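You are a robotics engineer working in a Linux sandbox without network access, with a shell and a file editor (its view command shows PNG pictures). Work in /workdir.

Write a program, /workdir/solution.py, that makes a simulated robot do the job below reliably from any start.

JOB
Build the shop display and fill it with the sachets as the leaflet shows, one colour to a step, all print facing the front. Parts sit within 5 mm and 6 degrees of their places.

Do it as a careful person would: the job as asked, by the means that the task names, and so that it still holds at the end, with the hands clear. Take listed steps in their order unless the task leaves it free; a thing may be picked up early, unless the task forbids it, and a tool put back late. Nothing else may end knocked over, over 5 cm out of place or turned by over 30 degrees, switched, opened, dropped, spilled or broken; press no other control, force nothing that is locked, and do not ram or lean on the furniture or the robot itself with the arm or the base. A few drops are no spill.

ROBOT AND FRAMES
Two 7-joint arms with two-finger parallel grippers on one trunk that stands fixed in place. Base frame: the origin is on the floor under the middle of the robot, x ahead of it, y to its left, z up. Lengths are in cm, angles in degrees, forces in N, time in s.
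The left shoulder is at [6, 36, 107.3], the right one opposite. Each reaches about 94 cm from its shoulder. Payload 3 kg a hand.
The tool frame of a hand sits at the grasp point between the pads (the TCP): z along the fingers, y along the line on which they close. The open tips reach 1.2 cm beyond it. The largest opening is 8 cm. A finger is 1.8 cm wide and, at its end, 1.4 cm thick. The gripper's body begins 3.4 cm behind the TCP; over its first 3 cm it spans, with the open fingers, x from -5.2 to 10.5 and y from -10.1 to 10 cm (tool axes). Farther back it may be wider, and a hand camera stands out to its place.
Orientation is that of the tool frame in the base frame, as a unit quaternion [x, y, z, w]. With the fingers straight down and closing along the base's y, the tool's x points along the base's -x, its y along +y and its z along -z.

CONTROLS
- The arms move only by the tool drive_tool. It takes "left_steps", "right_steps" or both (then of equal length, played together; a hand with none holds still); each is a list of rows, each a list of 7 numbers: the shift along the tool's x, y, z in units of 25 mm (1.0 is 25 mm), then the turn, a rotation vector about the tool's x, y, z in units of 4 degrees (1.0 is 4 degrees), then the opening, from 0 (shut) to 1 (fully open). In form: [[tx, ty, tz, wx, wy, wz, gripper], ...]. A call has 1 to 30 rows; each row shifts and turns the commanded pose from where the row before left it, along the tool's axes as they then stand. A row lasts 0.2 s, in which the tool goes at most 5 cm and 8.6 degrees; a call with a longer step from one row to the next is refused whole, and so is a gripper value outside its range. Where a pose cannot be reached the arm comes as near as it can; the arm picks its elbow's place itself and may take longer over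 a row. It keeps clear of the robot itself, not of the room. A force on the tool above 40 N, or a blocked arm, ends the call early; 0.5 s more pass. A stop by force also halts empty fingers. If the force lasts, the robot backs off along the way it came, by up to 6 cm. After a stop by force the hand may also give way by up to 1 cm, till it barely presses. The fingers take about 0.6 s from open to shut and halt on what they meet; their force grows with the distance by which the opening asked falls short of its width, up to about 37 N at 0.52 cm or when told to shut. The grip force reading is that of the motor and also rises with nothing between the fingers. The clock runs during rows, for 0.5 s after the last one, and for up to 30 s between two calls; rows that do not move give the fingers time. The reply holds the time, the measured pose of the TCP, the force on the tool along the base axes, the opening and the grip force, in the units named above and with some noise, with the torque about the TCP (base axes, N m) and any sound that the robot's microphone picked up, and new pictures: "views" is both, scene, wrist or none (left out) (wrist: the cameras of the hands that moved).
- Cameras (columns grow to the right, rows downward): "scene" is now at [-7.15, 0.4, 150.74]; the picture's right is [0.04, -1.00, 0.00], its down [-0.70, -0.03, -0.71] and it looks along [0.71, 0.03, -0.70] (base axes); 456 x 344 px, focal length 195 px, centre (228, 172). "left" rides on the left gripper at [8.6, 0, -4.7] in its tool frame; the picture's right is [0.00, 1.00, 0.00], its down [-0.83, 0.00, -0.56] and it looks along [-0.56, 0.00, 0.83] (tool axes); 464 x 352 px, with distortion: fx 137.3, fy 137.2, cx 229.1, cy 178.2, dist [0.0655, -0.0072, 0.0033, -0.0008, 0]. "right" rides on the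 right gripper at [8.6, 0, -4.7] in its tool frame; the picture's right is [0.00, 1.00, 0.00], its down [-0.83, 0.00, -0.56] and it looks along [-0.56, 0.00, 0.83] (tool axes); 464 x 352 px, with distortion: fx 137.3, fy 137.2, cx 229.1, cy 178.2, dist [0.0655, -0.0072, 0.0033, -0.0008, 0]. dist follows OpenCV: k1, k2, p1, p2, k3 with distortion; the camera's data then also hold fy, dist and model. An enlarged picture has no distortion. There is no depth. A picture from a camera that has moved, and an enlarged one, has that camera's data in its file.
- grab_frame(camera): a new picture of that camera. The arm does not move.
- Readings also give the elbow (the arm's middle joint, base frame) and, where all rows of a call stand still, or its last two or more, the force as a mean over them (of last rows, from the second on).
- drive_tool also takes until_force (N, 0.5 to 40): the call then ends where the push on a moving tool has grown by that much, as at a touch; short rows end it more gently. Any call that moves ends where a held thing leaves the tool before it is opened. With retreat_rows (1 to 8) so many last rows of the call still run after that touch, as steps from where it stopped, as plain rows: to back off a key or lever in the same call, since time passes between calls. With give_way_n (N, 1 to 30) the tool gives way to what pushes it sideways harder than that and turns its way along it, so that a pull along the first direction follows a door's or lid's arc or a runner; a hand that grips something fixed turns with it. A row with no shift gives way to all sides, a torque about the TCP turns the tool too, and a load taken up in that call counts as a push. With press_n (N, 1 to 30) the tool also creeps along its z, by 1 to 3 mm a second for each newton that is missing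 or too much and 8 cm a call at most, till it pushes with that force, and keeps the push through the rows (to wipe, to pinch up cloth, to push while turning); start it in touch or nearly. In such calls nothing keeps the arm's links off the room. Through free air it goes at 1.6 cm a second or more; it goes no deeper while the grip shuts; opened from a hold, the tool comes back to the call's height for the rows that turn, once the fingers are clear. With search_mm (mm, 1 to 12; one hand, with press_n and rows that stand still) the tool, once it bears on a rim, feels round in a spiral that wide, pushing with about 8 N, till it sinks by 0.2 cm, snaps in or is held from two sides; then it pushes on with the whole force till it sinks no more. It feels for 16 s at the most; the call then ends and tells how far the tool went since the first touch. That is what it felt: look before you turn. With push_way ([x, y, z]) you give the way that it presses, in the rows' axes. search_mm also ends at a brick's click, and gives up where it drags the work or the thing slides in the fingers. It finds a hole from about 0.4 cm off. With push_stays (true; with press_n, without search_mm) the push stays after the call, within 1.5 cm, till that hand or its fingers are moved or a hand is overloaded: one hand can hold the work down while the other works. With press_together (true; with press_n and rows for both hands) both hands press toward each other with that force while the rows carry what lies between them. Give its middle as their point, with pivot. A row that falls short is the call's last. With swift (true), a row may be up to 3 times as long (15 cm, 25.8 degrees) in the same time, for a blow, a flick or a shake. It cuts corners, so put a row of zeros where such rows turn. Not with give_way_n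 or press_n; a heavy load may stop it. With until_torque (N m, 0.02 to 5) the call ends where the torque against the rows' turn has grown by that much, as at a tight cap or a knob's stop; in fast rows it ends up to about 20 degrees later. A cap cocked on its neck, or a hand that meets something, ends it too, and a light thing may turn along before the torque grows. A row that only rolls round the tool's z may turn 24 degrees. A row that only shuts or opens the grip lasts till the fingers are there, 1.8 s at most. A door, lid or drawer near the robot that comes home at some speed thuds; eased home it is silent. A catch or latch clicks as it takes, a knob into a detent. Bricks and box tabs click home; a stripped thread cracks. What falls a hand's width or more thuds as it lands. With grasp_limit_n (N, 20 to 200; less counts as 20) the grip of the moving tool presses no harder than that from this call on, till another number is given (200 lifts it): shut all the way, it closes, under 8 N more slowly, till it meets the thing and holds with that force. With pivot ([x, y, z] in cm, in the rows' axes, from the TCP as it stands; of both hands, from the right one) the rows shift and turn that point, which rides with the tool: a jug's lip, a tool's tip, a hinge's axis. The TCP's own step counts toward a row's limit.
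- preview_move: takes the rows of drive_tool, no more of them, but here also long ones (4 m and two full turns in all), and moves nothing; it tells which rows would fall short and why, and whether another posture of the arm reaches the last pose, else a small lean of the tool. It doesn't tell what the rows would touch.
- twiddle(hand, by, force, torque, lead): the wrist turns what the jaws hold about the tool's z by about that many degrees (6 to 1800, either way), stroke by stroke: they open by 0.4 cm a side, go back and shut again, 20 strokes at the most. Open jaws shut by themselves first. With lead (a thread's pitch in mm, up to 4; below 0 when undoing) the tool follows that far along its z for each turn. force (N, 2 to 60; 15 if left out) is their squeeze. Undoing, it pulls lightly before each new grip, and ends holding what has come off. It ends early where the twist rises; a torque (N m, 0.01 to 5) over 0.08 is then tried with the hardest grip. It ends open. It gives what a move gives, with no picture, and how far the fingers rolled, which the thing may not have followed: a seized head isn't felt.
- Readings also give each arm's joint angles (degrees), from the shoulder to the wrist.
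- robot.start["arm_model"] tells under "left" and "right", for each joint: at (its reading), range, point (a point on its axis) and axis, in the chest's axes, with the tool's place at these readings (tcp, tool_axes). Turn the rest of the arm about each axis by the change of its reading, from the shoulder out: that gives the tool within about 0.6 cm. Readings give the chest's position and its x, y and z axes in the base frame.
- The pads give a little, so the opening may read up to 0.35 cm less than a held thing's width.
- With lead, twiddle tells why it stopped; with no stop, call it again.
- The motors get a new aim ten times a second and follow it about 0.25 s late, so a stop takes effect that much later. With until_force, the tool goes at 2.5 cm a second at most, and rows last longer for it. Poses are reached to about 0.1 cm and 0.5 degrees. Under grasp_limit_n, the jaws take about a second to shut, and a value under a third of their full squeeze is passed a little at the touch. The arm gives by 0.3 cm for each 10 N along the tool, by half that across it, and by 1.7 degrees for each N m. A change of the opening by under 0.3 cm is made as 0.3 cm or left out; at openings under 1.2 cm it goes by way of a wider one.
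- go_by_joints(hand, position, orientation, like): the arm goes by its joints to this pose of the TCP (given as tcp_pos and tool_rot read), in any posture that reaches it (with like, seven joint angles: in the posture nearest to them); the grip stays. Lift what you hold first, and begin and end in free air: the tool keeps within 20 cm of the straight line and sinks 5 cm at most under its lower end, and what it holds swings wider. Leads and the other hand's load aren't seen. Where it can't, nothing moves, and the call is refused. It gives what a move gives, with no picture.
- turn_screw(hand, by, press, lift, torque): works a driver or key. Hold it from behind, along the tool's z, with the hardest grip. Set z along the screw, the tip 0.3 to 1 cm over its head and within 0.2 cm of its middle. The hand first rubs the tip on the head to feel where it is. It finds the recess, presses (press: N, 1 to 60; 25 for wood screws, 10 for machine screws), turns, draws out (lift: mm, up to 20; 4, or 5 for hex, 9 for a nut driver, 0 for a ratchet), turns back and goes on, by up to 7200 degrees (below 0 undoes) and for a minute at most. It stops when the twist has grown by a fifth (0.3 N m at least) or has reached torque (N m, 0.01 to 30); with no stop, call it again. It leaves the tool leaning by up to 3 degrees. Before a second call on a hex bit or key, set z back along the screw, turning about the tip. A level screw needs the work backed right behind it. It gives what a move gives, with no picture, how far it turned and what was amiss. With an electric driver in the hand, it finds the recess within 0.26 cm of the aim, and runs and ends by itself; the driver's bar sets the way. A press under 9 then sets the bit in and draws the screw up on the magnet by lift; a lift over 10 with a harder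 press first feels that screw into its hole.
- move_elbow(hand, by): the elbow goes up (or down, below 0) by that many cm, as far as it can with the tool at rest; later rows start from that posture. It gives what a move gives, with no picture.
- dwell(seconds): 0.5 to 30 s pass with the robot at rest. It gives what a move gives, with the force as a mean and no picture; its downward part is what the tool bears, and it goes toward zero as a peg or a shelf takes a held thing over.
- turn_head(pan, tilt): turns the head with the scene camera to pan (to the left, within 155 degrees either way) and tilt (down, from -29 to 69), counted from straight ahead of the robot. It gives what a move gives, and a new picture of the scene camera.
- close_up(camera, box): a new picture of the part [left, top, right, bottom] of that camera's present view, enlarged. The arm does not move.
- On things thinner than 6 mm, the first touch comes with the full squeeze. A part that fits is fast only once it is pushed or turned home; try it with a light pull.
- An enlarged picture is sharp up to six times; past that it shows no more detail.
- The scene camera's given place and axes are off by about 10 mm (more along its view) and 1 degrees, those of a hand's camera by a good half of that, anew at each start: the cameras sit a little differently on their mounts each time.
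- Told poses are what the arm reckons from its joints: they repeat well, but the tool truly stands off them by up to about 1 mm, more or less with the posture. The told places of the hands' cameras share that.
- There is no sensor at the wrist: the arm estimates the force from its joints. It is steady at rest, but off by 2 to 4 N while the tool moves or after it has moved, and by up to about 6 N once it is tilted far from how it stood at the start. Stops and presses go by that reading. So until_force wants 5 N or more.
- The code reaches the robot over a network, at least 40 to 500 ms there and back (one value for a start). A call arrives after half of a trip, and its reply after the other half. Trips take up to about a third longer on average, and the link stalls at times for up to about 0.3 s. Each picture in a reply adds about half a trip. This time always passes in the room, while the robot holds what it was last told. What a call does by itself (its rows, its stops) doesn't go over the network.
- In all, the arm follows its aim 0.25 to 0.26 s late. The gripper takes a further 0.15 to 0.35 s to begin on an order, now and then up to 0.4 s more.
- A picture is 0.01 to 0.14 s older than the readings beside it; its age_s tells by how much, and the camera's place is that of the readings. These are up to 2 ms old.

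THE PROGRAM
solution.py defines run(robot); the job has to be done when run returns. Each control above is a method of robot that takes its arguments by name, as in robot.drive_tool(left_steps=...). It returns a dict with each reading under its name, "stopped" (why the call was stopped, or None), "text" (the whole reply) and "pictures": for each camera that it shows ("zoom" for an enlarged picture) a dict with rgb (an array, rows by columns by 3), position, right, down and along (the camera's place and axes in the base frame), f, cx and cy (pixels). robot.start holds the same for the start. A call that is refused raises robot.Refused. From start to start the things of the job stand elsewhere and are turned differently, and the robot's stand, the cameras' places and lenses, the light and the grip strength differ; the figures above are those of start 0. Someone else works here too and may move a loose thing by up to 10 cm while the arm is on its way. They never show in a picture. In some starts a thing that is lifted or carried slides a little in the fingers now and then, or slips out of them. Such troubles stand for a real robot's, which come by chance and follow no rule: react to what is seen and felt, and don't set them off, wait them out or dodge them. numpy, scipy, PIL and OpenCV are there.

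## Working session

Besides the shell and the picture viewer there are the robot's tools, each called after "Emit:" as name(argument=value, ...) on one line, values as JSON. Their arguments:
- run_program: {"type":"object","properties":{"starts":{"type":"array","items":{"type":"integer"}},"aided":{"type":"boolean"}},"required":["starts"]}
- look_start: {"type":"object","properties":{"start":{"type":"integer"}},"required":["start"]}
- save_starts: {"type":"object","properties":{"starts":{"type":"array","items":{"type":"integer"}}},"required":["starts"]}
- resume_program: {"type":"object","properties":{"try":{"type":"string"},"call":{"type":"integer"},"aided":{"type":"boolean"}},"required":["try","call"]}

Start 0 reads:
t: 0.0
left_tcp_pos: [62.1, 30.87, 106.33]
left_tool_rot: [0.0, 1.0, 0.0, 0.0]
left_wrist_force: [0.0, 0.0, 0.0]
left_wrist_torque: [0.0, 0.0, 0.0]
left_width: 8.0
left_grasp_force: 0.0
left_joint angles: [5.3, 3.1, -0.1, 115.8, 0.0, 61.1, 5.2]
left_elbow: [15.88, 35.1, 138.41]
right_tcp_pos: [37.27, -64.08, 102.15]
right_tool_rot: [-0.001, 1.0, 0.0, 0.0]
right_wrist_force: [0.0, 0.0, 0.0]
right_wrist_torque: [0.0, 0.0, 0.0]
right_width: 8.0
right_grasp_force: 0.1
right_joint angles: [-42.5, -18.4, 0.5, 146.3, 0.2, 52.1, -42.2]
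right_elbow: [4.49, -34.5, 139.93]
chest position: [-0.02, 0.01, 107.3]
chest axes: [[1.0, 0.0, 0.0], [0.0, 1.0, 0.0], [0.0, 0.0, 1.0]]
head pan, tilt: [2.4, 44.4]
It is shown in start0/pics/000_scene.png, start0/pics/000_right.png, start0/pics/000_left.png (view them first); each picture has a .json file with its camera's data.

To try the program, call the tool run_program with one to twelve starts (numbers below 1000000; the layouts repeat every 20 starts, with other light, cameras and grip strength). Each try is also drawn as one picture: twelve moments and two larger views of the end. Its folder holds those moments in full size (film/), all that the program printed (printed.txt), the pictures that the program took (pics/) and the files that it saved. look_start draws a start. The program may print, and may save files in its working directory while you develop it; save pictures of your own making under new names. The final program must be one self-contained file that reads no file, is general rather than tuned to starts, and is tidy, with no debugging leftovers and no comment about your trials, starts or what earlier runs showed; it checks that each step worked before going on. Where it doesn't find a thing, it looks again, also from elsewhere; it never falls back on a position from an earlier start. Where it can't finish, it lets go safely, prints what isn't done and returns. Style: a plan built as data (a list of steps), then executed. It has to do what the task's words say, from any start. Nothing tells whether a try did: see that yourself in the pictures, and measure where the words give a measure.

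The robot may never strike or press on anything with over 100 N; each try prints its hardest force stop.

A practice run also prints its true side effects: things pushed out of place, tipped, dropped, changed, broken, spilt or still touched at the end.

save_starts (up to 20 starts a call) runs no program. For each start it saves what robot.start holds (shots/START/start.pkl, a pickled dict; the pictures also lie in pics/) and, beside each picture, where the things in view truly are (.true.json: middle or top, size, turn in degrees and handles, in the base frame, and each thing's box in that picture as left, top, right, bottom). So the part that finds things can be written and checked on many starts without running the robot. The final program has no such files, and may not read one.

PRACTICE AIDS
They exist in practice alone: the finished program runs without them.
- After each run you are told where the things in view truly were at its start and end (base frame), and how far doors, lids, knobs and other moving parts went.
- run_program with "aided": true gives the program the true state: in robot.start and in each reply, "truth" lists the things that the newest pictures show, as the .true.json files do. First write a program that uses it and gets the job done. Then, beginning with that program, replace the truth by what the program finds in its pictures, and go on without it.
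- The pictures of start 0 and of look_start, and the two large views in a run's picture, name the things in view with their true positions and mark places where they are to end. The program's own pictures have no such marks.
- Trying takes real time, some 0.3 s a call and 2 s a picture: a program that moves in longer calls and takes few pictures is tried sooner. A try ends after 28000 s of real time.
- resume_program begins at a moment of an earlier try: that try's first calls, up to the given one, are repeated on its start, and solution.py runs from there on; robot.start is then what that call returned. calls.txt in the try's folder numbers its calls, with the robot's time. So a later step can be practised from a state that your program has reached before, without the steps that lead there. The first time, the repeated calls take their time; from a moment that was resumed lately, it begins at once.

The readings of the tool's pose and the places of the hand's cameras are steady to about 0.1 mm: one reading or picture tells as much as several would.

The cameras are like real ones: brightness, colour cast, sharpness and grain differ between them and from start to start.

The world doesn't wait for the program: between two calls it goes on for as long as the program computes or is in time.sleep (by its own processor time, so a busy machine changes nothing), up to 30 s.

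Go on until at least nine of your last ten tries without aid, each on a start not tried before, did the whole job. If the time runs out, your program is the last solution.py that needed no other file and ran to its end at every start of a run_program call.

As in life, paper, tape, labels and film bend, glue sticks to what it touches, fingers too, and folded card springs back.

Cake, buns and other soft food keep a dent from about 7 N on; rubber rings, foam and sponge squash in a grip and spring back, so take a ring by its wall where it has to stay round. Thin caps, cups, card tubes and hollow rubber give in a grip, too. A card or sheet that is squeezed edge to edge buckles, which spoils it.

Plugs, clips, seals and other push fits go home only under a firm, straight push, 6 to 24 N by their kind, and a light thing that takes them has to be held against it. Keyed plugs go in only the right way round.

```bash
cd /workdir; ls -laR . | head -50; cat start0/pics/*.json; nproc; free -g; python3 -c "import cv2, scipy, numpy; print(cv2.__version__, scipy.__version__, numpy.__version__)"
```

```text
.:
total 16
drwxr-xr-x  4 agent agent 4096 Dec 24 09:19 .
drwxr-xr-x 22 root  root  4096 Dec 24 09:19 ..
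drwxr-xr-x  2 agent agent 4096 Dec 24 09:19 pics
drwxr-xr-x  3 agent agent 4096 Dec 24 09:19 start0

./pics:
total 8
drwxr-xr-x 2 agent agent 4096 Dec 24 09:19 .
drwxr-xr-x 4 agent agent 4096 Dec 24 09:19 ..

./start0:
total 12
drwxr-xr-x 3 agent agent 4096 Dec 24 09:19 .
drwxr-xr-x 4 agent agent 4096 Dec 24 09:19 ..
drwxr-xr-x 2 agent agent 4096 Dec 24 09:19 pics

./start0/pics:
total 684
drwxr-xr-x 2 agent agent   4096 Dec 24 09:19 .
drwxr-xr-x 3 agent agent   4096 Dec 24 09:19 ..
-rw-r--r-- 1 agent agent    272 Jan  1  1970 000_left.json
-rw-r--r-- 1 agent agent 230986 Jan  1  1970 000_left.png
-rw-r--r-- 1 agent agent    273 Jan  1  1970 000_right.json
-rw-r--r-- 1 agent agent 206652 Jan  1  1970 000_right.png
-rw-r--r-- 1 agent agent    193 Jan  1  1970 000_scene.json
-rw-r--r-- 1 agent agent 237088 Jan  1  1970 000_scene.png
{"position": [53.53, 30.88, 111.1], "right": [-0.0003, 1.0, 0.0014], "down": [0.8276, -0.0005, 0.5613], "along": [0.5613, 0.0013, -0.8276], "f": 137.3, "cx": 229.1, "cy": 178.2, "fy": 137.2, "dist": [0.0655, -0.0072, 0.0033, -0.0008, 0], "model": "radial", "age_s": 0.126}{"position": [28.74, -64.06, 106.86], "right": [-0.0017, 1.0, 0.0009], "down": [0.8269, 0.0009, 0.5624], "along": [0.5624, 0.0017, -0.8269], "f": 137.3, "cx": 229.1, "cy": 178.2, "fy": 137.2, "dist": [0.0655, -0.0072, 0.0033, -0.0008, 0], "model": "radial", "age_s": 0.133}{"position": [-7.15, 0.4, 150.74], "right": [0.0423, -0.9991, 0.0], "down": [-0.6985, -0.0296, -0.715], "along": [0.7144, 0.0303, -0.6991], "f": 194.8, "cx": 228.0, "cy": 172.0, "age_s": 0.115}2
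               total        used        free      shared  buff/cache   available
Mem:               3           0           3           0           0           3
Swap:              0           0           0
4.12.0 1.16.1 2.3.5
```

View /workdir/start0/pics/000_scene.png

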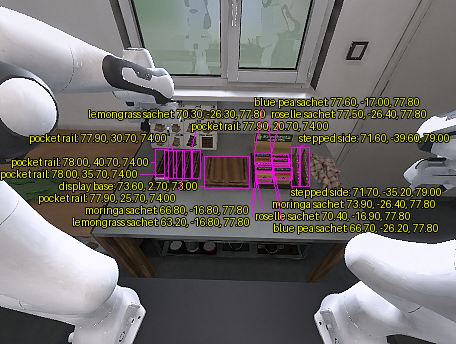

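View /workdir/start0/pics/000_right.png

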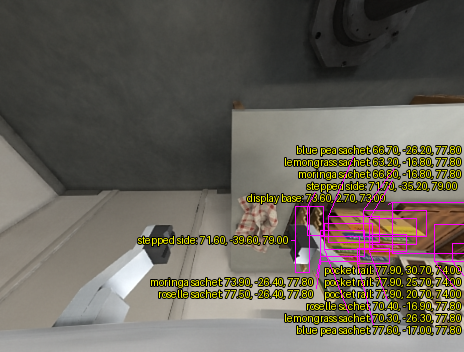

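View /workdir/start0/pics/000_left.png

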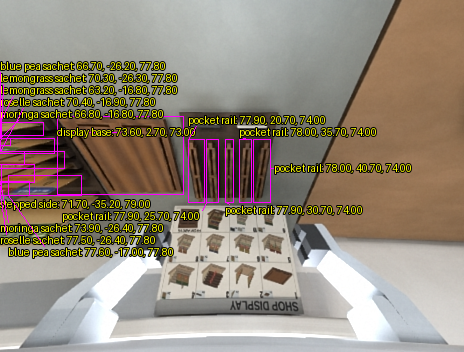

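Emit:
save_starts(starts=[0,1,2,3,4,5,6,7,8,9,10,11,12,13,14,15,16,17,18,19])

```text
shots/0: start.pkl, pics/000_scene.true.json, pics/000_right.true.json, pics/000_left.true.json
shots/1: start.pkl, pics/000_scene.true.json, pics/000_right.true.json, pics/000_left.true.json
shots/2: start.pkl, pics/000_scene.true.json, pics/000_right.true.json, pics/000_left.true.json
shots/3: start.pkl, pics/000_scene.true.json, pics/000_right.true.json, pics/000_left.true.json
shots/4: start.pkl, pics/000_scene.true.json, pics/000_right.true.json, pics/000_left.true.json
shots/5: start.pkl, pics/000_scene.true.json, pics/000_right.true.json, pics/000_left.true.json
shots/6: start.pkl, pics/000_scene.true.json, pics/000_right.true.json, pics/000_left.true.json
shots/7: start.pkl, pics/000_scene.true.json, pics/000_right.true.json, pics/000_left.true.json
shots/8: start.pkl, pics/000_scene.true.json, pics/000_right.true.json, pics/000_left.true.json
shots/9: start.pkl, pics/000_scene.true.json, pics/000_right.true.json, pics/000_left.true.json
shots/10: start.pkl, pics/000_scene.true.json, pics/000_right.true.json, pics/000_left.true.json
shots/11: start.pkl, pics/000_scene.true.json, pics/000_right.true.json, pics/000_left.true.json
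shots/12: start.pkl, pics/000_scene.true.json, pics/000_right.true.json, pics/000_left.true.json
shots/13: start.pkl, pics/000_scene.true.json, pics/000_right.true.json, pics/000_left.true.json
shots/14: start.pkl, pics/000_scene.true.json, pics/000_right.true.json, pics/000_left.true.json
shots/15: start.pkl, pics/000_scene.true.json, pics/000_right.true.json, pics/000_left.true.json
shots/16: start.pkl, pics/000_scene.true.json, pics/000_right.true.json, pics/000_left.true.json
shots/17: start.pkl, pics/000_scene.true.json, pics/000_right.true.json, pics/000_left.true.json
shots/18: start.pkl, pics/000_scene.true.json, pics/000_right.true.json, pics/000_left.true.json
shots/19: start.pkl, pics/000_scene.true.json, pics/000_right.true.json, pics/000_left.true.json
```

Emit:
look_start(start=1)

```text
t: 0.0
left_tcp_pos: [51.87, 18.75, 99.66]
left_tool_rot: [0.0, 1.0, 0.0, 0.0]
left_wrist_force: [0.0, 0.0, 0.0]
left_wrist_torque: [0.0, 0.0, 0.0]
left_width: 8.01
left_grasp_force: 0.0
left_joint angles: [15.1, -4.3, 5.5, 135.4, 0.5, 48.9, 20.2]
left_elbow: [11.41, 33.72, 139.38]
right_tcp_pos: [62.81, -21.58, 102.17]
right_tool_rot: [0.0, 1.0, 0.0, 0.0]
right_wrist_force: [0.0, 0.0, 0.0]
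right_wrist_torque: [0.0, 0.0, 0.0]
right_width: 8.01
right_grasp_force: 0.1
right_joint angles: [9.1, 9.3, 5.4, 114.2, -1.1, 56.5, 15.0]
right_elbow: [18.89, -33.09, 137.22]
chest position: [-0.01, -0.01, 107.3]
chest axes: [[1.0, 0.0, 0.0], [0.0, 1.0, 0.0], [0.0, 0.0, 1.0]]
head pan, tilt: [-3.1, 42.9]
pictures: runs/002_start1/pics/000_scene.png, runs/002_start1/pics/000_right.png, runs/002_start1/pics/000_left.png
```

```bash
cd /workdir; cat shots/0/pics/000_scene.true.json | python3 -m json.tool --compact; ls shots/0/pics; python3 -c "
import pickle
d=pickle.load(open('shots/0/start.pkl','rb'))
for k,v in d.items():
    if k=='pictures':
        for c,p in v.items(): print(c,{a:(b if a!='rgb' else b.shape) for a,b in p.items()})
    else: print(k,repr(v))
"
```

```text
{"time_s":0.0,"things":[{"name":"display base","centre":[73.6,2.7,73.0],"size":[23.6,23.5,2.0],"yaw":-90.0,"tilt":0,"foot_top_z":[72.0,74.0],"box":[204,156,249,188]},{"name":"stepped side","centre":[71.7,-35.2,79.0],"size":[0.6,18.0,12.9],"yaw":-91.0,"tilt":0,"foot_top_z":[72.6,85.5],"box":[291,147,300,186]},{"name":"stepped side","centre":[71.6,-39.6,79.0],"size":[0.6,18.0,12.9],"yaw":-91.0,"tilt":0,"foot_top_z":[72.6,85.5],"box":[299,147,309,186]},{"name":"pocket rail","centre":[78.0,40.7,74.0],"size":[21.4,2.2,2.8],"yaw":0.0,"tilt":0,"foot_top_z":[72.6,75.4],"box":[155,149,168,177]},{"name":"pocket rail","centre":[78.0,35.7,74.0],"size":[21.4,2.2,2.8],"yaw":0.0,"tilt":0,"foot_top_z":[72.6,75.4],"box":[164,150,176,178]},{"name":"pocket rail","centre":[77.9,30.7,74.0],"size":[21.4,2.2,2.8],"yaw":0.0,"tilt":0,"foot_top_z":[72.6,75.4],"box":[173,150,184,178]},{"name":"pocket rail","centre":[77.9,25.7,74.0],"size":[21.4,2.2,2.8],"yaw":0.0,"tilt":0,"foot_top_z":[72.6,75.4],"box":[182,150,192,178]},{"name":"pocket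 rail","centre":[77.9,20.7,74.0],"size":[21.4,2.2,2.8],"yaw":0.0,"tilt":0,"foot_top_z":[72.6,75.4],"box":[191,150,200,178]},{"name":"moringa sachet","centre":[73.9,-26.4,77.8],"size":[8.2,0.4,10.5],"yaw":-91.0,"tilt":3,"foot_top_z":[72.6,83.1],"box":[272,158,289,167]},{"name":"moringa sachet","centre":[66.8,-16.8,77.8],"size":[8.2,0.4,10.5],"yaw":-91.0,"tilt":3,"foot_top_z":[72.6,83.1],"box":[255,166,273,178]},{"name":"roselle sachet","centre":[77.5,-26.4,77.8],"size":[8.2,0.4,10.5],"yaw":-91.0,"tilt":3,"foot_top_z":[72.6,83.1],"box":[271,154,288,164]},{"name":"roselle sachet","centre":[70.4,-16.9,77.8],"size":[8.2,0.4,10.5],"yaw":-91.0,"tilt":3,"foot_top_z":[72.6,83.1],"box":[255,162,272,173]},{"name":"lemongrass sachet","centre":[63.2,-16.8,77.8],"size":[8.2,0.4,10.5],"yaw":-91.0,"tilt":3,"foot_top_z":[72.6,83.1],"box":[256,171,274,183]},{"name":"lemongrass sachet","centre":[70.3,-26.3,77.8],"size":[8.2,0.4,10.5],"yaw":-91.0,"tilt":3,"foot_top_z":[72.6,83.1],"box":[272,162,291,172]},{"name":"blue pea sachet","centre":[66.7,-26.2,77.8],"size":[8.2,0.4,10.5],"yaw":-91.0,"tilt":3,"foot_top_z":[72.6,83.1],"box":[273,167,292,179]},{"name":"blue pea sachet","centre":[77.6,-17.0,77.8],"size":[8.2,0.4,10.5],"yaw":-91.0,"tilt":3,"foot_top_z":[72.6,83.1],"box":[254,153,271,164]}]}
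000_left.json
000_left.png
000_left.true.json
000_right.json
000_right.png
000_right.true.json
000_scene.json
000_scene.png
000_scene.true.json
stopped None
text 't: 0.0\nleft_tcp_pos: [62.1, 30.87, 106.33]\nleft_tool_rot: [0.0, 1.0, 0.0, 0.0]\nleft_wrist_force: [0.0, 0.0, 0.0]\nleft_wrist_torque: [0.0, 0.0, 0.0]\nleft_width: 8.0\nleft_grasp_force: 0.0\nleft_joint angles: [5.3, 3.1, -0.1, 115.8, 0.0, 61.1, 5.2]\nleft_elbow: [15.88, 35.1, 138.41]\nright_tcp_pos: [37.27, -64.08, 102.15]\nright_tool_rot: [-0.001, 1.0, 0.0, 0.0]\nright_wrist_force: [0.0, 0.0, 0.0]\nright_wrist_torque: [0.0, 0.0, 0.0]\nright_width: 8.0\nright_grasp_force: 0.1\nright_joint angles: [-42.5, -18.4, 0.5, 146.3, 0.2, 52.1, -42.2]\nright_elbow: [4.49, -34.5, 139.93]\nchest position: [-0.02, 0.01, 107.3]\nchest axes: [[1.0, 0.0, 0.0], [0.0, 1.0, 0.0], [0.0, 0.0, 1.0]]\nhead pan, tilt: [2.4, 44.4]'
t 0.0
left_tcp_pos [62.1, 30.87, 106.33]
left_tool_rot [0.0, 1.0, 0.0, 0.0]
left_wrist_force [0.0, 0.0, 0.0]
left_wrist_torque [0.0, 0.0, 0.0]
left_width 8.0
left_grasp_force 0.0
left_joint angles [5.3, 3.1, -0.1, 115.8, 0.0, 61.1, 5.2]
left_elbow [15.88, 35.1, 138.41]
right_tcp_pos [37.27, -64.08, 102.15]
right_tool_rot [-0.001, 1.0, 0.0, 0.0]
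right_wrist_force [0.0, 0.0, 0.0]
right_wrist_torque [0.0, 0.0, 0.0]
right_width 8.0
right_grasp_force 0.1
right_joint angles [-42.5, -18.4, 0.5, 146.3, 0.2, 52.1, -42.2]
right_elbow [4.49, -34.5, 139.93]
chest position [-0.02, 0.01, 107.3]
chest axes [[1.0, 0.0, 0.0], [0.0, 1.0, 0.0], [0.0, 0.0, 1.0]]
head pan, tilt [2.4, 44.4]
scene {'position': array([ -7.15,   0.4 , 150.74]), 'right': array([ 0.0423, -0.9991,  0.    ]), 'down': array([-0.6985, -0.0296, -0.715 ]), 'along': array([ 0.7144,  0.0303, -0.6991]), 'f': 194.8, 'cx': 228.0, 'cy': 172.0, 'age_s': 0.115, 'rgb': (344, 456, 3)}
right {'position': array([ 28.74, -64.06, 106.86]), 'right': array([-1.7e-03,  1.0e+00,  9.0e-04]), 'down': array([0.8269, 0.0009, 0.5624]), 'along': array([ 0.5624,  0.0017, -0.8269]), 'f': 137.3, 'cx': 229.1, 'cy': 178.2, 'fy': 137.2, 'dist': array([ 0.0655, -0.0072,  0.0033, -0.0008,  0.    ]), 'model': 'radial', 'age_s': 0.133, 'rgb': (352, 464, 3)}
left {'position': array([ 53.53,  30.88, 111.1 ]), 'right': array([-3.0e-04,  1.0e+00,  1.4e-03]), 'down': array([ 8.276e-01, -5.000e-04,  5.613e-01]), 'along': array([ 0.5613,  0.0013, -0.8276]), 'f': 137.3, 'cx': 229.1, 'cy': 178.2, 'fy': 137.2, 'dist': array([ 0.0655, -0.0072,  0.0033, -0.0008,  0.    ]), 'model': 'radial', 'age_s': 0.126, 'rgb': (352, 464, 3)}
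arm_model {'left': {'at': [5.29, 3.15, -0.05, 115.82, 0.0, 61.06, 5.22], 'range': [[-164.0, 164.0], [-99.0, 99.0], [-164.0, 164.0], [6.0, 174.0], [-164.0, 164.0], [-33.0, 179.0], [-209.0, 119.0]], 'point': [[6.0, 36.0, 0.0], [6.0, 36.0, 0.0], [7.73, 35.84, 31.55], [15.93, 35.09, 31.1], [53.37, 31.66, 19.72], [53.37, 31.66, 19.72], [62.12, 30.86, 9.02]], 'axis': [[0.0, 0.0, -1.0], [0.0922, 0.9957, 0.0], [-0.0547, 0.0051, -0.9985], [0.0912, 0.9958, 0.0001], [-0.8713, 0.0798, 0.4843], [0.0912, 0.9958, 0.0], [0.0005, 0.0, 1.0]], 'slides': [False, False, False, False, False, False, False], 'tcp': [62.12, 30.86, -0.98], 'tool_axes': [[-1.0, 0.0003, 0.0005], [0.0003, 1.0, 0.0], [-0.0005, 0.0, -1.0]]}, 'right': {'at': [-42.5, -18.43, 0.53, 146.27, 0.24, 52.13, -42.21], 'range': [[-164.0, 164.0], [-99.0, 99.0], [-164.0, 164.0], [6.0, 174.0], [-164.0, 164.0], [-33.0, 179.0], [-209.0, 119.0]], 'point': [[6.0, -36.0, 0.0], [6.0, -36.0, 0.0], [-1.37, -29.25, 29.98], [4.45, -34.48, 32.59], [30.72, -58.2, 15.55], [30.72, -58.2, 15.55], [37.25, -64.1, 4.85]], 'axis': [[0.0, 0.0, 1.0], [0.6756, 0.7373, 0.0], [-0.2331, 0.2136, 0.9487], [0.6691, 0.7431, -0.0029], [0.5857, -0.5298, -0.6134], [0.671, 0.7415, 0.0003], [0.0006, -0.0001, -1.0]], 'slides': [False, False, False, False, False, False, False], 'tcp': [37.26, -64.1, -5.15], 'tool_axes': [[-1.0, -0.0012, -0.0006], [-0.0012, 1.0, -0.0001], [0.0006, -0.0001, -1.0]]}}
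```

View /workdir/runs/002_start1/pics/000_scene.png

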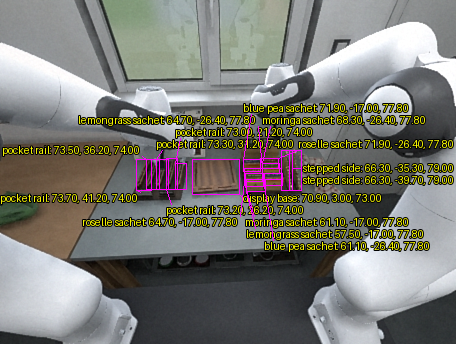

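```bash
cd /workdir; cat > summ.py <<'E'
import json,pickle,glob
for s in range(20):
    th={}
    for c in ['scene','left','right']:
        for t in json.load(open(f'shots/{s}/pics/000_{c}.true.json'))['things']:
            th[(t['name'],tuple(t['centre']))]=t
    d=pickle.load(open(f'shots/{s}/start.pkl','rb'))
    print('==',s,d['left_tcp_pos'],d['right_tcp_pos'],d['head pan, tilt'],d['chest position'],d['pictures']['scene']['f'],d['pictures']['left']['f'],d['pictures']['scene']['rgb'].shape,d['pictures']['left']['rgb'].shape)
    by={}
    for (n,c),t in th.items(): by.setdefault(n,[]).append(t)
    for n,l in by.items():
        if 'sachet' in n and s>2: 
            print('   ',n,len(l),l[0]['centre'][:2],end=';');continue
        print('  ',n,l[0]['size'],[(t['centre'],t['yaw']) for t in (l if s<3 or len(l)<3 else [l[0],l[-1]])],len(l))
    print()
E
python3 summ.py
cat > solution.py <<'E'
import numpy as np
from PIL import Image
def run(robot):
    r=robot.close_up(camera='left',box=[150,200,310,320])
    print(r['text'])
    print({k:(v if k!='rgb' else v.shape) for k,v in r['pictures']['zoom'].items()})
    r=robot.close_up(camera='left',box=[170,110,290,210])
    r=robot.close_up(camera='left',box=[60,100,200,210])
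    r=robot.close_up(camera='scene',box=[150,100,226,157])
    print({k:(v if k!='rgb' else v.shape) for k,v in r['pictures']['zoom'].items()})
    r=robot.close_up(camera='scene',box=[140,135,216,192])
    r=robot.close_up(camera='scene',box=[190,140,266,197])
    r=robot.close_up(camera='scene',box=[245,135,321,192])
E
```

```text
== 0 [62.1, 30.87, 106.33] [37.27, -64.08, 102.15] [2.4, 44.4] [-0.02, 0.01, 107.3] 194.8 137.3 (344, 456, 3) (352, 464, 3)
   display base [23.6, 23.5, 2.0] [([73.6, 2.7, 73.0], -90.0)] 1
   stepped side [0.6, 18.0, 12.9] [([71.7, -35.2, 79.0], -91.0), ([71.6, -39.6, 79.0], -91.0)] 2
   pocket rail [21.4, 2.2, 2.8] [([78.0, 40.7, 74.0], 0.0), ([78.0, 35.7, 74.0], 0.0), ([77.9, 30.7, 74.0], 0.0), ([77.9, 25.7, 74.0], 0.0), ([77.9, 20.7, 74.0], 0.0)] 5
   moringa sachet [8.2, 0.4, 10.5] [([73.9, -26.4, 77.8], -91.0), ([66.8, -16.8, 77.8], -91.0)] 2
   roselle sachet [8.2, 0.4, 10.5] [([77.5, -26.4, 77.8], -91.0), ([70.4, -16.9, 77.8], -91.0)] 2
   lemongrass sachet [8.2, 0.4, 10.5] [([63.2, -16.8, 77.8], -91.0), ([70.3, -26.3, 77.8], -91.0)] 2
   blue pea sachet [8.2, 0.4, 10.5] [([66.7, -26.2, 77.8], -91.0), ([77.6, -17.0, 77.8], -91.0)] 2

== 1 [51.87, 18.75, 99.66] [62.81, -21.58, 102.17] [-3.1, 42.9] [-0.01, -0.01, 107.3] 201.7 137.3 (344, 456, 3) (352, 464, 3)
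   display base [23.6, 23.5, 2.0] [([70.9, 3.0, 73.0], -87.0)] 1
   stepped side [0.6, 18.0, 12.9] [([66.3, -35.3, 79.0], -90.0), ([66.3, -39.7, 79.0], -90.0)] 2
   pocket rail [21.4, 2.2, 2.8] [([73.7, 41.2, 74.0], -2.0), ([73.5, 36.2, 74.0], -2.0), ([73.3, 31.2, 74.0], -2.0), ([73.2, 26.2, 74.0], -2.0), ([73.0, 21.2, 74.0], -2.0)] 5
   moringa sachet [8.2, 0.4, 10.5] [([68.3, -26.4, 77.8], -90.0), ([61.1, -17.0, 77.8], -90.0)] 2
   roselle sachet [8.2, 0.4, 10.5] [([71.9, -26.4, 77.8], -90.0), ([64.7, -17.0, 77.8], -90.0)] 2
   lemongrass sachet [8.2, 0.4, 10.5] [([57.5, -17.0, 77.8], -90.0), ([64.7, -26.4, 77.8], -90.0)] 2
   blue pea sachet [8.2, 0.4, 10.5] [([61.1, -26.4, 77.8], -90.0), ([71.9, -17.0, 77.8], -90.0)] 2

== 2 [66.73, 21.17, 97.14] [58.61, -22.28, 104.38] [-0.1, 44.2] [0.01, -0.02, 107.32] 209.7 137.3 (344, 456, 3) (352, 464, 3)
   display base [23.6, 23.5, 2.0] [([66.7, -1.7, 73.0], -95.0)] 1
   stepped side [0.6, 18.0, 12.9] [([61.3, -40.3, 79.0], -90.0), ([61.3, -44.7, 79.0], -90.0)] 2
   pocket rail [21.4, 2.2, 2.8] [([66.7, 38.4, 74.0], -164.0), ([67.9, 31.3, 74.0], 3.0), ([68.2, 26.3, 74.0], 3.0), ([68.5, 21.3, 74.0], 3.0), ([68.8, 16.3, 74.0], 3.0)] 5
   moringa sachet [8.2, 0.4, 10.5] [([63.3, -31.4, 77.8], -90.0), ([56.1, -22.0, 77.8], -90.0)] 2
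   roselle sachet [8.2, 0.4, 10.5] [([66.9, -31.4, 77.8], -90.0), ([59.7, -22.0, 77.8], -90.0)] 2
   lemongrass sachet [8.2, 0.4, 10.5] [([52.5, -22.0, 77.8], -90.0), ([59.7, -31.4, 77.8], -90.0)] 2
   blue pea sachet [8.2, 0.4, 10.5] [([56.1, -31.4, 77.8], -90.0), ([66.9, -22.0, 77.8], -90.0)] 2

== 3 [55.35, 22.98, 102.84] [61.82, -18.87, 98.04] [-0.8, 42.9] [-0.01, 0.01, 107.31] 228.5 137.3 (344, 456, 3) (352, 464, 3)
   display base [23.6, 23.5, 2.0] [([72.8, 3.4, 73.0], -89.0)] 1
   stepped side [0.6, 18.0, 12.9] [([65.8, -35.1, 79.0], -93.0), ([65.6, -39.5, 79.0], -93.0)] 2
   pocket rail [21.4, 2.2, 2.8] [([73.3, 41.0, 74.0], 0.0), ([73.3, 21.0, 74.0], 0.0)] 5
    moringa sachet 2 [68.2, -26.3];    roselle sachet 2 [71.8, -26.4];    lemongrass sachet 2 [57.8, -16.4];    blue pea sachet 2 [61.0, -25.9];
== 4 [49.44, 16.93, 103.28] [59.78, -33.54, 99.35] [-3.1, 44.6] [-0.0, -0.01, 107.3] 193.2 137.3 (344, 456, 3) (352, 464, 3)
   display base [23.6, 23.5, 2.0] [([64.6, -2.1, 73.0], -85.0)] 1
   stepped side [0.6, 18.0, 12.9] [([61.3, -40.3, 79.0], -90.0), ([61.3, -44.7, 79.0], -90.0)] 2
   pocket rail [21.4, 2.2, 2.8] [([68.4, 35.3, 74.0], -4.0), ([67.2, 15.3, 74.0], -4.0)] 5
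    moringa sachet 2 [63.3, -31.4];    roselle sachet 2 [66.9, -31.4];    lemongrass sachet 2 [52.5, -22.0];    blue pea sachet 2 [56.1, -31.4];
== 5 [58.42, 25.85, 105.88] [61.42, -13.71, 104.65] [-0.2, 43.5] [0.01, -0.0, 107.3] 176.5 137.3 (344, 456, 3) (352, 464, 3)
   display base [23.6, 23.5, 2.0] [([65.3, 7.8, 73.0], -91.0)] 1
   stepped side [0.6, 18.0, 12.9] [([61.9, -31.1, 79.0], -87.0), ([62.1, -35.5, 79.0], -87.0)] 2
   pocket rail [21.4, 2.2, 2.8] [([68.9, 46.0, 74.0], -3.0), ([68.0, 24.4, 74.0], 175.0)] 5
    moringa sachet 2 [63.4, -22.1];    roselle sachet 2 [67.0, -21.9];    lemongrass sachet 2 [52.1, -13.4];    blue pea sachet 2 [56.2, -22.6];
== 6 [44.26, 33.17, 105.55] [61.71, -13.16, 99.36] [6.5, 44.7] [0.0, 0.01, 107.3] 196.9 137.3 (344, 456, 3) (352, 464, 3)
   display base [23.6, 23.5, 2.0] [([75.5, 12.1, 73.0], -89.0)] 1
   stepped side [0.6, 18.0, 12.9] [([70.3, -25.3, 79.0], -90.0), ([70.3, -29.7, 79.0], -90.0)] 2
   pocket rail [21.4, 2.2, 2.8] [([79.5, 51.1, 74.0], -7.0), ([76.9, 31.3, 74.0], -7.0)] 5
    moringa sachet 2 [72.3, -16.4];    roselle sachet 2 [75.9, -16.4];    lemongrass sachet 2 [61.5, -7.0];    blue pea sachet 2 [65.1, -16.4];
== 7 [60.31, 13.51, 105.01] [45.41, -27.01, 106.85] [-6.4, 43.1] [0.01, 0.01, 107.3] 195.7 137.3 (344, 456, 3) (352, 464, 3)
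   display base [23.6, 23.5, 2.0] [([81.6, -6.9, 73.0], -92.0)] 1
   stepped side [0.6, 18.0, 12.9] [([75.1, -45.1, 79.0], -93.0), ([74.9, -49.5, 79.0], -93.0)] 2
   pocket rail [21.4, 2.2, 2.8] [([80.3, 30.4, 74.0], 1.0), ([80.5, 10.4, 74.0], 1.0)] 5
    moringa sachet 2 [77.5, -36.3];    roselle sachet 2 [81.1, -36.5];    lemongrass sachet 2 [67.2, -26.4];    blue pea sachet 2 [70.3, -36.0];
== 8 [48.51, 18.98, 99.74] [63.15, -19.23, 99.79] [-0.5, 45.7] [0.0, -0.0, 107.3] 231.3 137.3 (344, 456, 3) (352, 464, 3)
   display base [23.6, 23.5, 2.0] [([65.8, 3.5, 73.0], -90.0)] 1
   stepped side [0.6, 18.0, 12.9] [([61.3, -35.3, 79.0], -90.0), ([61.3, -39.7, 79.0], -90.0)] 2
   pocket rail [21.4, 2.2, 2.8] [([63.0, 43.9, 73.9], 10.0), ([66.8, 21.1, 74.0], 5.0)] 5
    moringa sachet 2 [63.3, -26.4];    roselle sachet 2 [66.9, -26.4];    lemongrass sachet 2 [52.5, -17.0];    blue pea sachet 2 [56.1, -26.4];
== 9 [53.6, 24.45, 106.14] [61.59, -28.02, 105.06] [-2.3, 44.4] [0.01, 0.01, 107.3] 198.5 137.3 (344, 456, 3) (352, 464, 3)
   display base [23.6, 23.5, 2.0] [([66.3, 3.7, 73.0], -87.0)] 1
   stepped side [0.6, 18.0, 12.9] [([61.6, -35.9, 79.0], -86.0), ([62.0, -40.3, 79.0], -86.0)] 2
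   pocket rail [21.4, 2.2, 2.8] [([68.8, 40.3, 74.0], 0.0), ([68.8, 20.3, 74.0], 0.0)] 5
    moringa sachet 2 [63.0, -26.9];    roselle sachet 2 [66.6, -26.7];    lemongrass sachet 2 [51.6, -18.3];    blue pea sachet 2 [55.9, -27.4];
== 10 [54.75, 14.0, 102.13] [52.18, -27.67, 100.26] [-3.6, 45.0] [-0.01, 0.02, 107.31] 184.0 137.3 (344, 456, 3) (352, 464, 3)
   display base [23.6, 23.5, 2.0] [([63.6, -1.6, 73.0], -85.0)] 1
   stepped side [0.6, 18.0, 12.9] [([61.3, -40.3, 79.0], -90.0), ([61.3, -44.7, 79.0], -90.0)] 2
   pocket rail [21.4, 2.2, 2.8] [([68.3, 36.0, 74.0], 0.0), ([65.9, 15.0, 74.0], -6.0)] 5
    moringa sachet 2 [63.3, -31.4];    roselle sachet 2 [66.9, -31.4];    lemongrass sachet 2 [52.5, -22.0];    blue pea sachet 2 [56.1, -31.4];
== 11 [61.2, 32.94, 105.76] [63.26, -24.68, 98.68] [0.9, 43.0] [0.01, 0.01, 107.32] 205.7 137.3 (344, 456, 3) (352, 464, 3)
   display base [23.6, 23.5, 2.0] [([71.9, 8.0, 73.0], -91.0)] 1
   stepped side [0.6, 18.0, 12.9] [([66.3, -30.3, 79.0], -90.0), ([66.3, -34.7, 79.0], -90.0)] 2
   pocket rail [21.4, 2.2, 2.8] [([70.5, 44.9, 74.0], 174.0), ([72.2, 25.4, 74.0], -3.0)] 5
    moringa sachet 2 [68.3, -21.4];    roselle sachet 2 [71.9, -21.4];    lemongrass sachet 2 [57.5, -12.0];    blue pea sachet 2 [61.1, -21.4];
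== 12 [60.68, 13.25, 106.48] [52.75, -35.99, 102.56] [-9.1, 45.3] [0.02, 0.02, 107.3] 190.6 137.3 (344, 456, 3) (352, 464, 3)
   display base [23.6, 23.5, 2.0] [([65.0, -6.8, 73.0], -87.0)] 1
   stepped side [0.6, 18.0, 12.9] [([61.3, -45.3, 79.0], -90.0), ([61.3, -49.7, 79.0], -90.0)] 2
   pocket rail [21.4, 2.2, 2.8] [([67.9, 30.9, 74.0], 2.0), ([68.6, 10.9, 74.0], 2.0)] 5
    moringa sachet 2 [63.3, -36.4];    roselle sachet 2 [66.9, -36.4];    lemongrass sachet 2 [52.5, -27.0];    blue pea sachet 2 [56.1, -36.4];
== 13 [49.59, 19.89, 105.79] [46.3, -72.13, 97.08] [10.0, 54.5] [0.01, 0.01, 107.29] 181.6 137.3 (344, 456, 3) (352, 464, 3)
   display base [23.6, 23.5, 2.0] [([77.4, 3.5, 73.0], -95.0)] 1
   stepped side [0.6, 18.0, 12.9] [([71.3, -35.3, 79.0], -90.0), ([71.3, -39.7, 79.0], -90.0)] 2
   pocket rail [21.4, 2.2, 2.8] [([69.8, 46.0, 73.1], -178.0), ([78.3, 21.0, 74.0], 0.0)] 5
    moringa sachet 2 [73.3, -26.4];    roselle sachet 2 [76.9, -26.4];    lemongrass sachet 2 [62.5, -17.0];    blue pea sachet 2 [66.1, -26.4];
== 14 [56.67, 25.18, 96.81] [49.15, -20.67, 102.32] [1.5, 43.2] [-0.0, -0.01, 107.32] 172.0 137.3 (344, 456, 3) (352, 464, 3)
   display base [23.6, 23.5, 2.0] [([68.6, 8.1, 73.0], -96.0)] 1
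   stepped side [0.6, 18.0, 12.9] [([65.3, -30.4, 79.0], -91.0), ([65.2, -34.8, 79.0], -91.0)] 2
   pocket rail [21.4, 2.2, 2.8] [([72.8, 45.2, 74.0], -1.0), ([72.6, 25.2, 74.0], -1.0)] 5
    moringa sachet 2 [67.5, -21.6];    roselle sachet 2 [71.1, -21.7];    lemongrass sachet 2 [56.9, -11.9];    blue pea sachet 2 [60.3, -21.4];
== 15 [52.89, 21.99, 96.94] [61.27, -31.6, 98.45] [-5.0, 44.1] [0.01, 0.01, 107.29] 197.8 137.3 (344, 456, 3) (352, 464, 3)
   display base [23.6, 23.5, 2.0] [([68.0, -2.8, 73.0], -88.0)] 1
   stepped side [0.6, 18.0, 12.9] [([62.0, -41.3, 79.0], -87.0), ([62.2, -45.7, 79.0], -87.0)] 2
   pocket rail [21.4, 2.2, 2.8] [([66.1, 35.4, 74.0], 1.0), ([66.5, 15.4, 74.0], 1.0)] 5
    moringa sachet 2 [63.5, -32.3];    roselle sachet 2 [67.1, -32.1];    lemongrass sachet 2 [52.1, -23.6];    blue pea sachet 2 [56.3, -32.7];
== 16 [55.84, 18.82, 102.43] [43.83, -74.7, 101.04] [-7.9, 39.7] [-0.02, 0.0, 107.29] 233.7 137.3 (344, 456, 3) (352, 464, 3)
   display base [23.6, 23.5, 2.0] [([80.3, -1.5, 73.0], -92.0)] 1
   stepped side [0.6, 18.0, 12.9] [([76.3, -40.3, 79.0], -90.0), ([76.3, -44.7, 79.0], -90.0)] 2
   pocket rail [21.4, 2.2, 2.8] [([81.7, 36.4, 74.0], 0.0), ([81.6, 16.4, 74.0], 0.0)] 5
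    moringa sachet 2 [78.3, -31.4];    roselle sachet 2 [81.9, -31.4];    lemongrass sachet 2 [67.5, -22.0];    blue pea sachet 2 [71.1, -31.4];
== 17 [48.19, 20.91, 104.72] [57.99, -15.25, 103.78] [4.6, 42.9] [0.01, 0.02, 107.29] 205.5 137.3 (344, 456, 3) (352, 464, 3)
   display base [23.6, 23.5, 2.0] [([70.0, 8.8, 73.0], -88.0)] 1
   stepped side [0.6, 18.0, 12.9] [([66.3, -30.3, 79.0], -90.0), ([66.3, -34.7, 79.0], -90.0)] 2
   pocket rail [21.4, 2.2, 2.8] [([59.4, 49.9, 73.7], 177.0), ([74.8, 25.9, 74.0], -1.0)] 5
    moringa sachet 2 [68.3, -21.4];    roselle sachet 2 [71.9, -21.4];    lemongrass sachet 2 [57.5, -12.0];    blue pea sachet 2 [61.1, -21.4];
== 18 [60.19, 18.4, 103.13] [33.21, -67.99, 100.18] [-2.2, 33.3] [0.0, 0.01, 107.29] 235.1 137.3 (344, 456, 3) (352, 464, 3)
   display base [23.6, 23.5, 2.0] [([80.9, -6.5, 73.0], -90.0)] 1
   stepped side [0.6, 18.0, 12.9] [([76.3, -45.3, 79.0], -90.0), ([76.3, -49.7, 79.0], -90.0)] 2
   pocket rail [21.4, 2.2, 2.8] [([84.9, 30.3, 74.0], 0.0), ([85.0, 10.3, 74.0], 0.0)] 5
    moringa sachet 2 [78.3, -36.4];    roselle sachet 2 [81.9, -36.4];    lemongrass sachet 2 [67.5, -27.0];    blue pea sachet 2 [71.1, -36.4];
== 19 [57.17, 17.4, 105.7] [50.82, -31.19, 97.73] [-8.1, 46.4] [0.0, 0.0, 107.29] 176.0 137.3 (344, 456, 3) (352, 464, 3)
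   display base [23.6, 23.5, 2.0] [([68.1, -1.4, 73.0], -86.0)] 1
   stepped side [0.6, 18.0, 12.9] [([60.8, -40.7, 79.0], -88.0), ([61.0, -45.1, 79.0], -88.0)] 2
   pocket rail [21.4, 2.2, 2.8] [([68.3, 36.0, 74.0], 0.0), ([68.3, 16.0, 74.0], 0.0)] 5
    moringa sachet 2 [62.6, -31.7];    roselle sachet 2 [66.2, -31.6];    lemongrass sachet 2 [51.5, -22.7];    blue pea sachet 2 [55.4, -32.0];
```

Emit:
run_program(starts=[0], aided=true)

```text
start 0: the program ran to its end; ended at 2 s after 7 calls; force stops 0; side effects: none; picture: runs/003_start0/film.png
truly, at the start (base frame, cm): display base middle [73.6, 2.7, 73.0], turned -90.0 degrees; stepped side middle [71.7, -35.2, 79.0], turned -91.0 degrees; stepped side middle [71.6, -39.6, 79.0], turned -91.0 degrees; pocket rail middle [78.0, 40.7, 74.0], turned 0.0 degrees; pocket rail middle [78.0, 35.7, 74.0], turned 0.0 degrees; pocket rail middle [77.9, 30.7, 74.0], turned 0.0 degrees; pocket rail middle [77.9, 25.7, 74.0], turned 0.0 degrees; pocket rail middle [77.9, 20.7, 74.0], turned 0.0 degrees; moringa sachet middle [73.9, -26.4, 77.8], turned -91.0 degrees; moringa sachet middle [66.8, -16.8, 77.8], turned -91.0 degrees; roselle sachet middle [77.5, -26.4, 77.8], turned -91.0 degrees; roselle sachet middle [70.4, -16.9, 77.8], turned -91.0 degrees; lemongrass sachet middle [63.2, -16.8, 77.8], turned -91.0 degrees; lemongrass sachet middle [70.3, -26.3, 77.8], turned -91.0 degrees; blue pea sachet middle [66.7, -26.2, 77.8], turned -91.0 degrees; blue pea sachet middle [77.6, -17.0, 77.8], turned -91.0 degrees
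truly, at the end (base frame, cm): display base middle [73.6, 2.7, 73.0], turned -90.0 degrees; stepped side middle [71.7, -35.2, 79.0], turned -91.0 degrees; stepped side middle [71.6, -39.6, 79.0], turned -91.0 degrees; pocket rail middle [78.0, 40.7, 74.0], turned 0.0 degrees; pocket rail middle [78.0, 35.7, 74.0], turned 0.0 degrees; pocket rail middle [77.9, 30.7, 74.0], turned 0.0 degrees; pocket rail middle [77.9, 25.7, 74.0], turned 0.0 degrees; pocket rail middle [77.9, 20.7, 74.0], turned 0.0 degrees; moringa sachet middle [73.9, -26.4, 77.8], turned -91.0 degrees; moringa sachet middle [66.8, -16.8, 77.8], turned -91.0 degrees; roselle sachet middle [77.5, -26.4, 77.8], turned -91.0 degrees; roselle sachet middle [70.4, -16.9, 77.8], turned -91.0 degrees; lemongrass sachet middle [63.2, -16.8, 77.8], turned -91.0 degrees; lemongrass sachet middle [70.3, -26.3, 77.8], turned -91.0 degrees; blue pea sachet middle [66.7, -26.2, 77.8], turned -91.0 degrees; blue pea sachet middle [77.6, -17.0, 77.8], turned -91.0 degrees
2.97 times; it has an f, cx and cy of its own
{'position': array([ 53.54,  30.88, 111.11]), 'right': array([3.0e-04, 1.0e+00, 1.6e-03]), 'down': array([ 0.8273, -0.0011,  0.5618]), 'along': array([ 0.5618,  0.0011, -0.8273]), 'f': 407.2, 'cx': 229.1, 'cy': -52.0, 'age_s': 0.116, 'rgb': (354, 464, 3)}
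{'position': array([ -7.15,   0.4 , 150.74]), 'right': array([ 0.0423, -0.9991,  0.    ]), 'down': array([-0.6985, -0.0296, -0.715 ]), 'along': array([ 0.7144,  0.0303, -0.6991]), 'f': 1168.5, 'cx': 468.0, 'cy': 433.0, 'age_s': 0.129, 'rgb': (344, 456, 3)}
```

```bash
cd /workdir; ls -R runs/003_start0; cat runs/003_start0/printed.txt | head -30; cat > mont.py <<'E'
import sys
from PIL import Image
out=sys.argv[1]; cols=int(sys.argv[2]); sc=float(sys.argv[3]); fs=sys.argv[4:]
ims=[Image.open(f).convert('RGB') for f in fs]
ims=[i.resize((int(i.width*sc),int(i.height*sc)),Image.LANCZOS) for i in ims]
w=max(i.width for i in ims);h=max(i.height for i in ims)
rows=(len(ims)+cols-1)//cols
M=Image.new('RGB',(w*cols,h*rows))
for k,i in enumerate(ims): M.paste(i,((k%cols)*w,(k//cols)*h))
M.save(out)
E
python3 mont.py pics/m.png 3 1.4 runs/003_start0/pics/*zoom*.png
```

```text
runs/003_start0:
calls.txt
film
film.png
pics
printed.txt
solution.py

runs/003_start0/film:
00_0s.png
01_0s.png
02_0s.png
03_0s.png
04_0s.png
05_0s.png
06_2s.png
07_2s.png
08_2s.png
09_2s.png
10_2s.png
11_2s.png

runs/003_start0/pics:
000_left.json
000_left.png
000_right.json
000_right.png
000_scene.json
000_scene.png
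001_zoom.json
001_zoom.png
002_zoom.json
002_zoom.png
003_zoom.json
003_zoom.png
004_zoom.json
004_zoom.png
005_zoom.json
005_zoom.png
006_zoom.json
006_zoom.png
007_zoom.json
007_zoom.png
2.97 times; it has an f, cx and cy of its own
{'position': array([ 53.54,  30.88, 111.11]), 'right': array([3.0e-04, 1.0e+00, 1.6e-03]), 'down': array([ 0.8273, -0.0011,  0.5618]), 'along': array([ 0.5618,  0.0011, -0.8273]), 'f': 407.2, 'cx': 229.1, 'cy': -52.0, 'age_s': 0.116, 'rgb': (354, 464, 3)}
{'position': array([ -7.15,   0.4 , 150.74]), 'right': array([ 0.0423, -0.9991,  0.    ]), 'down': array([-0.6985, -0.0296, -0.715 ]), 'along': array([ 0.7144,  0.0303, -0.6991]), 'f': 1168.5, 'cx': 468.0, 'cy': 433.0, 'age_s': 0.129, 'rgb': (344, 456, 3)}
```

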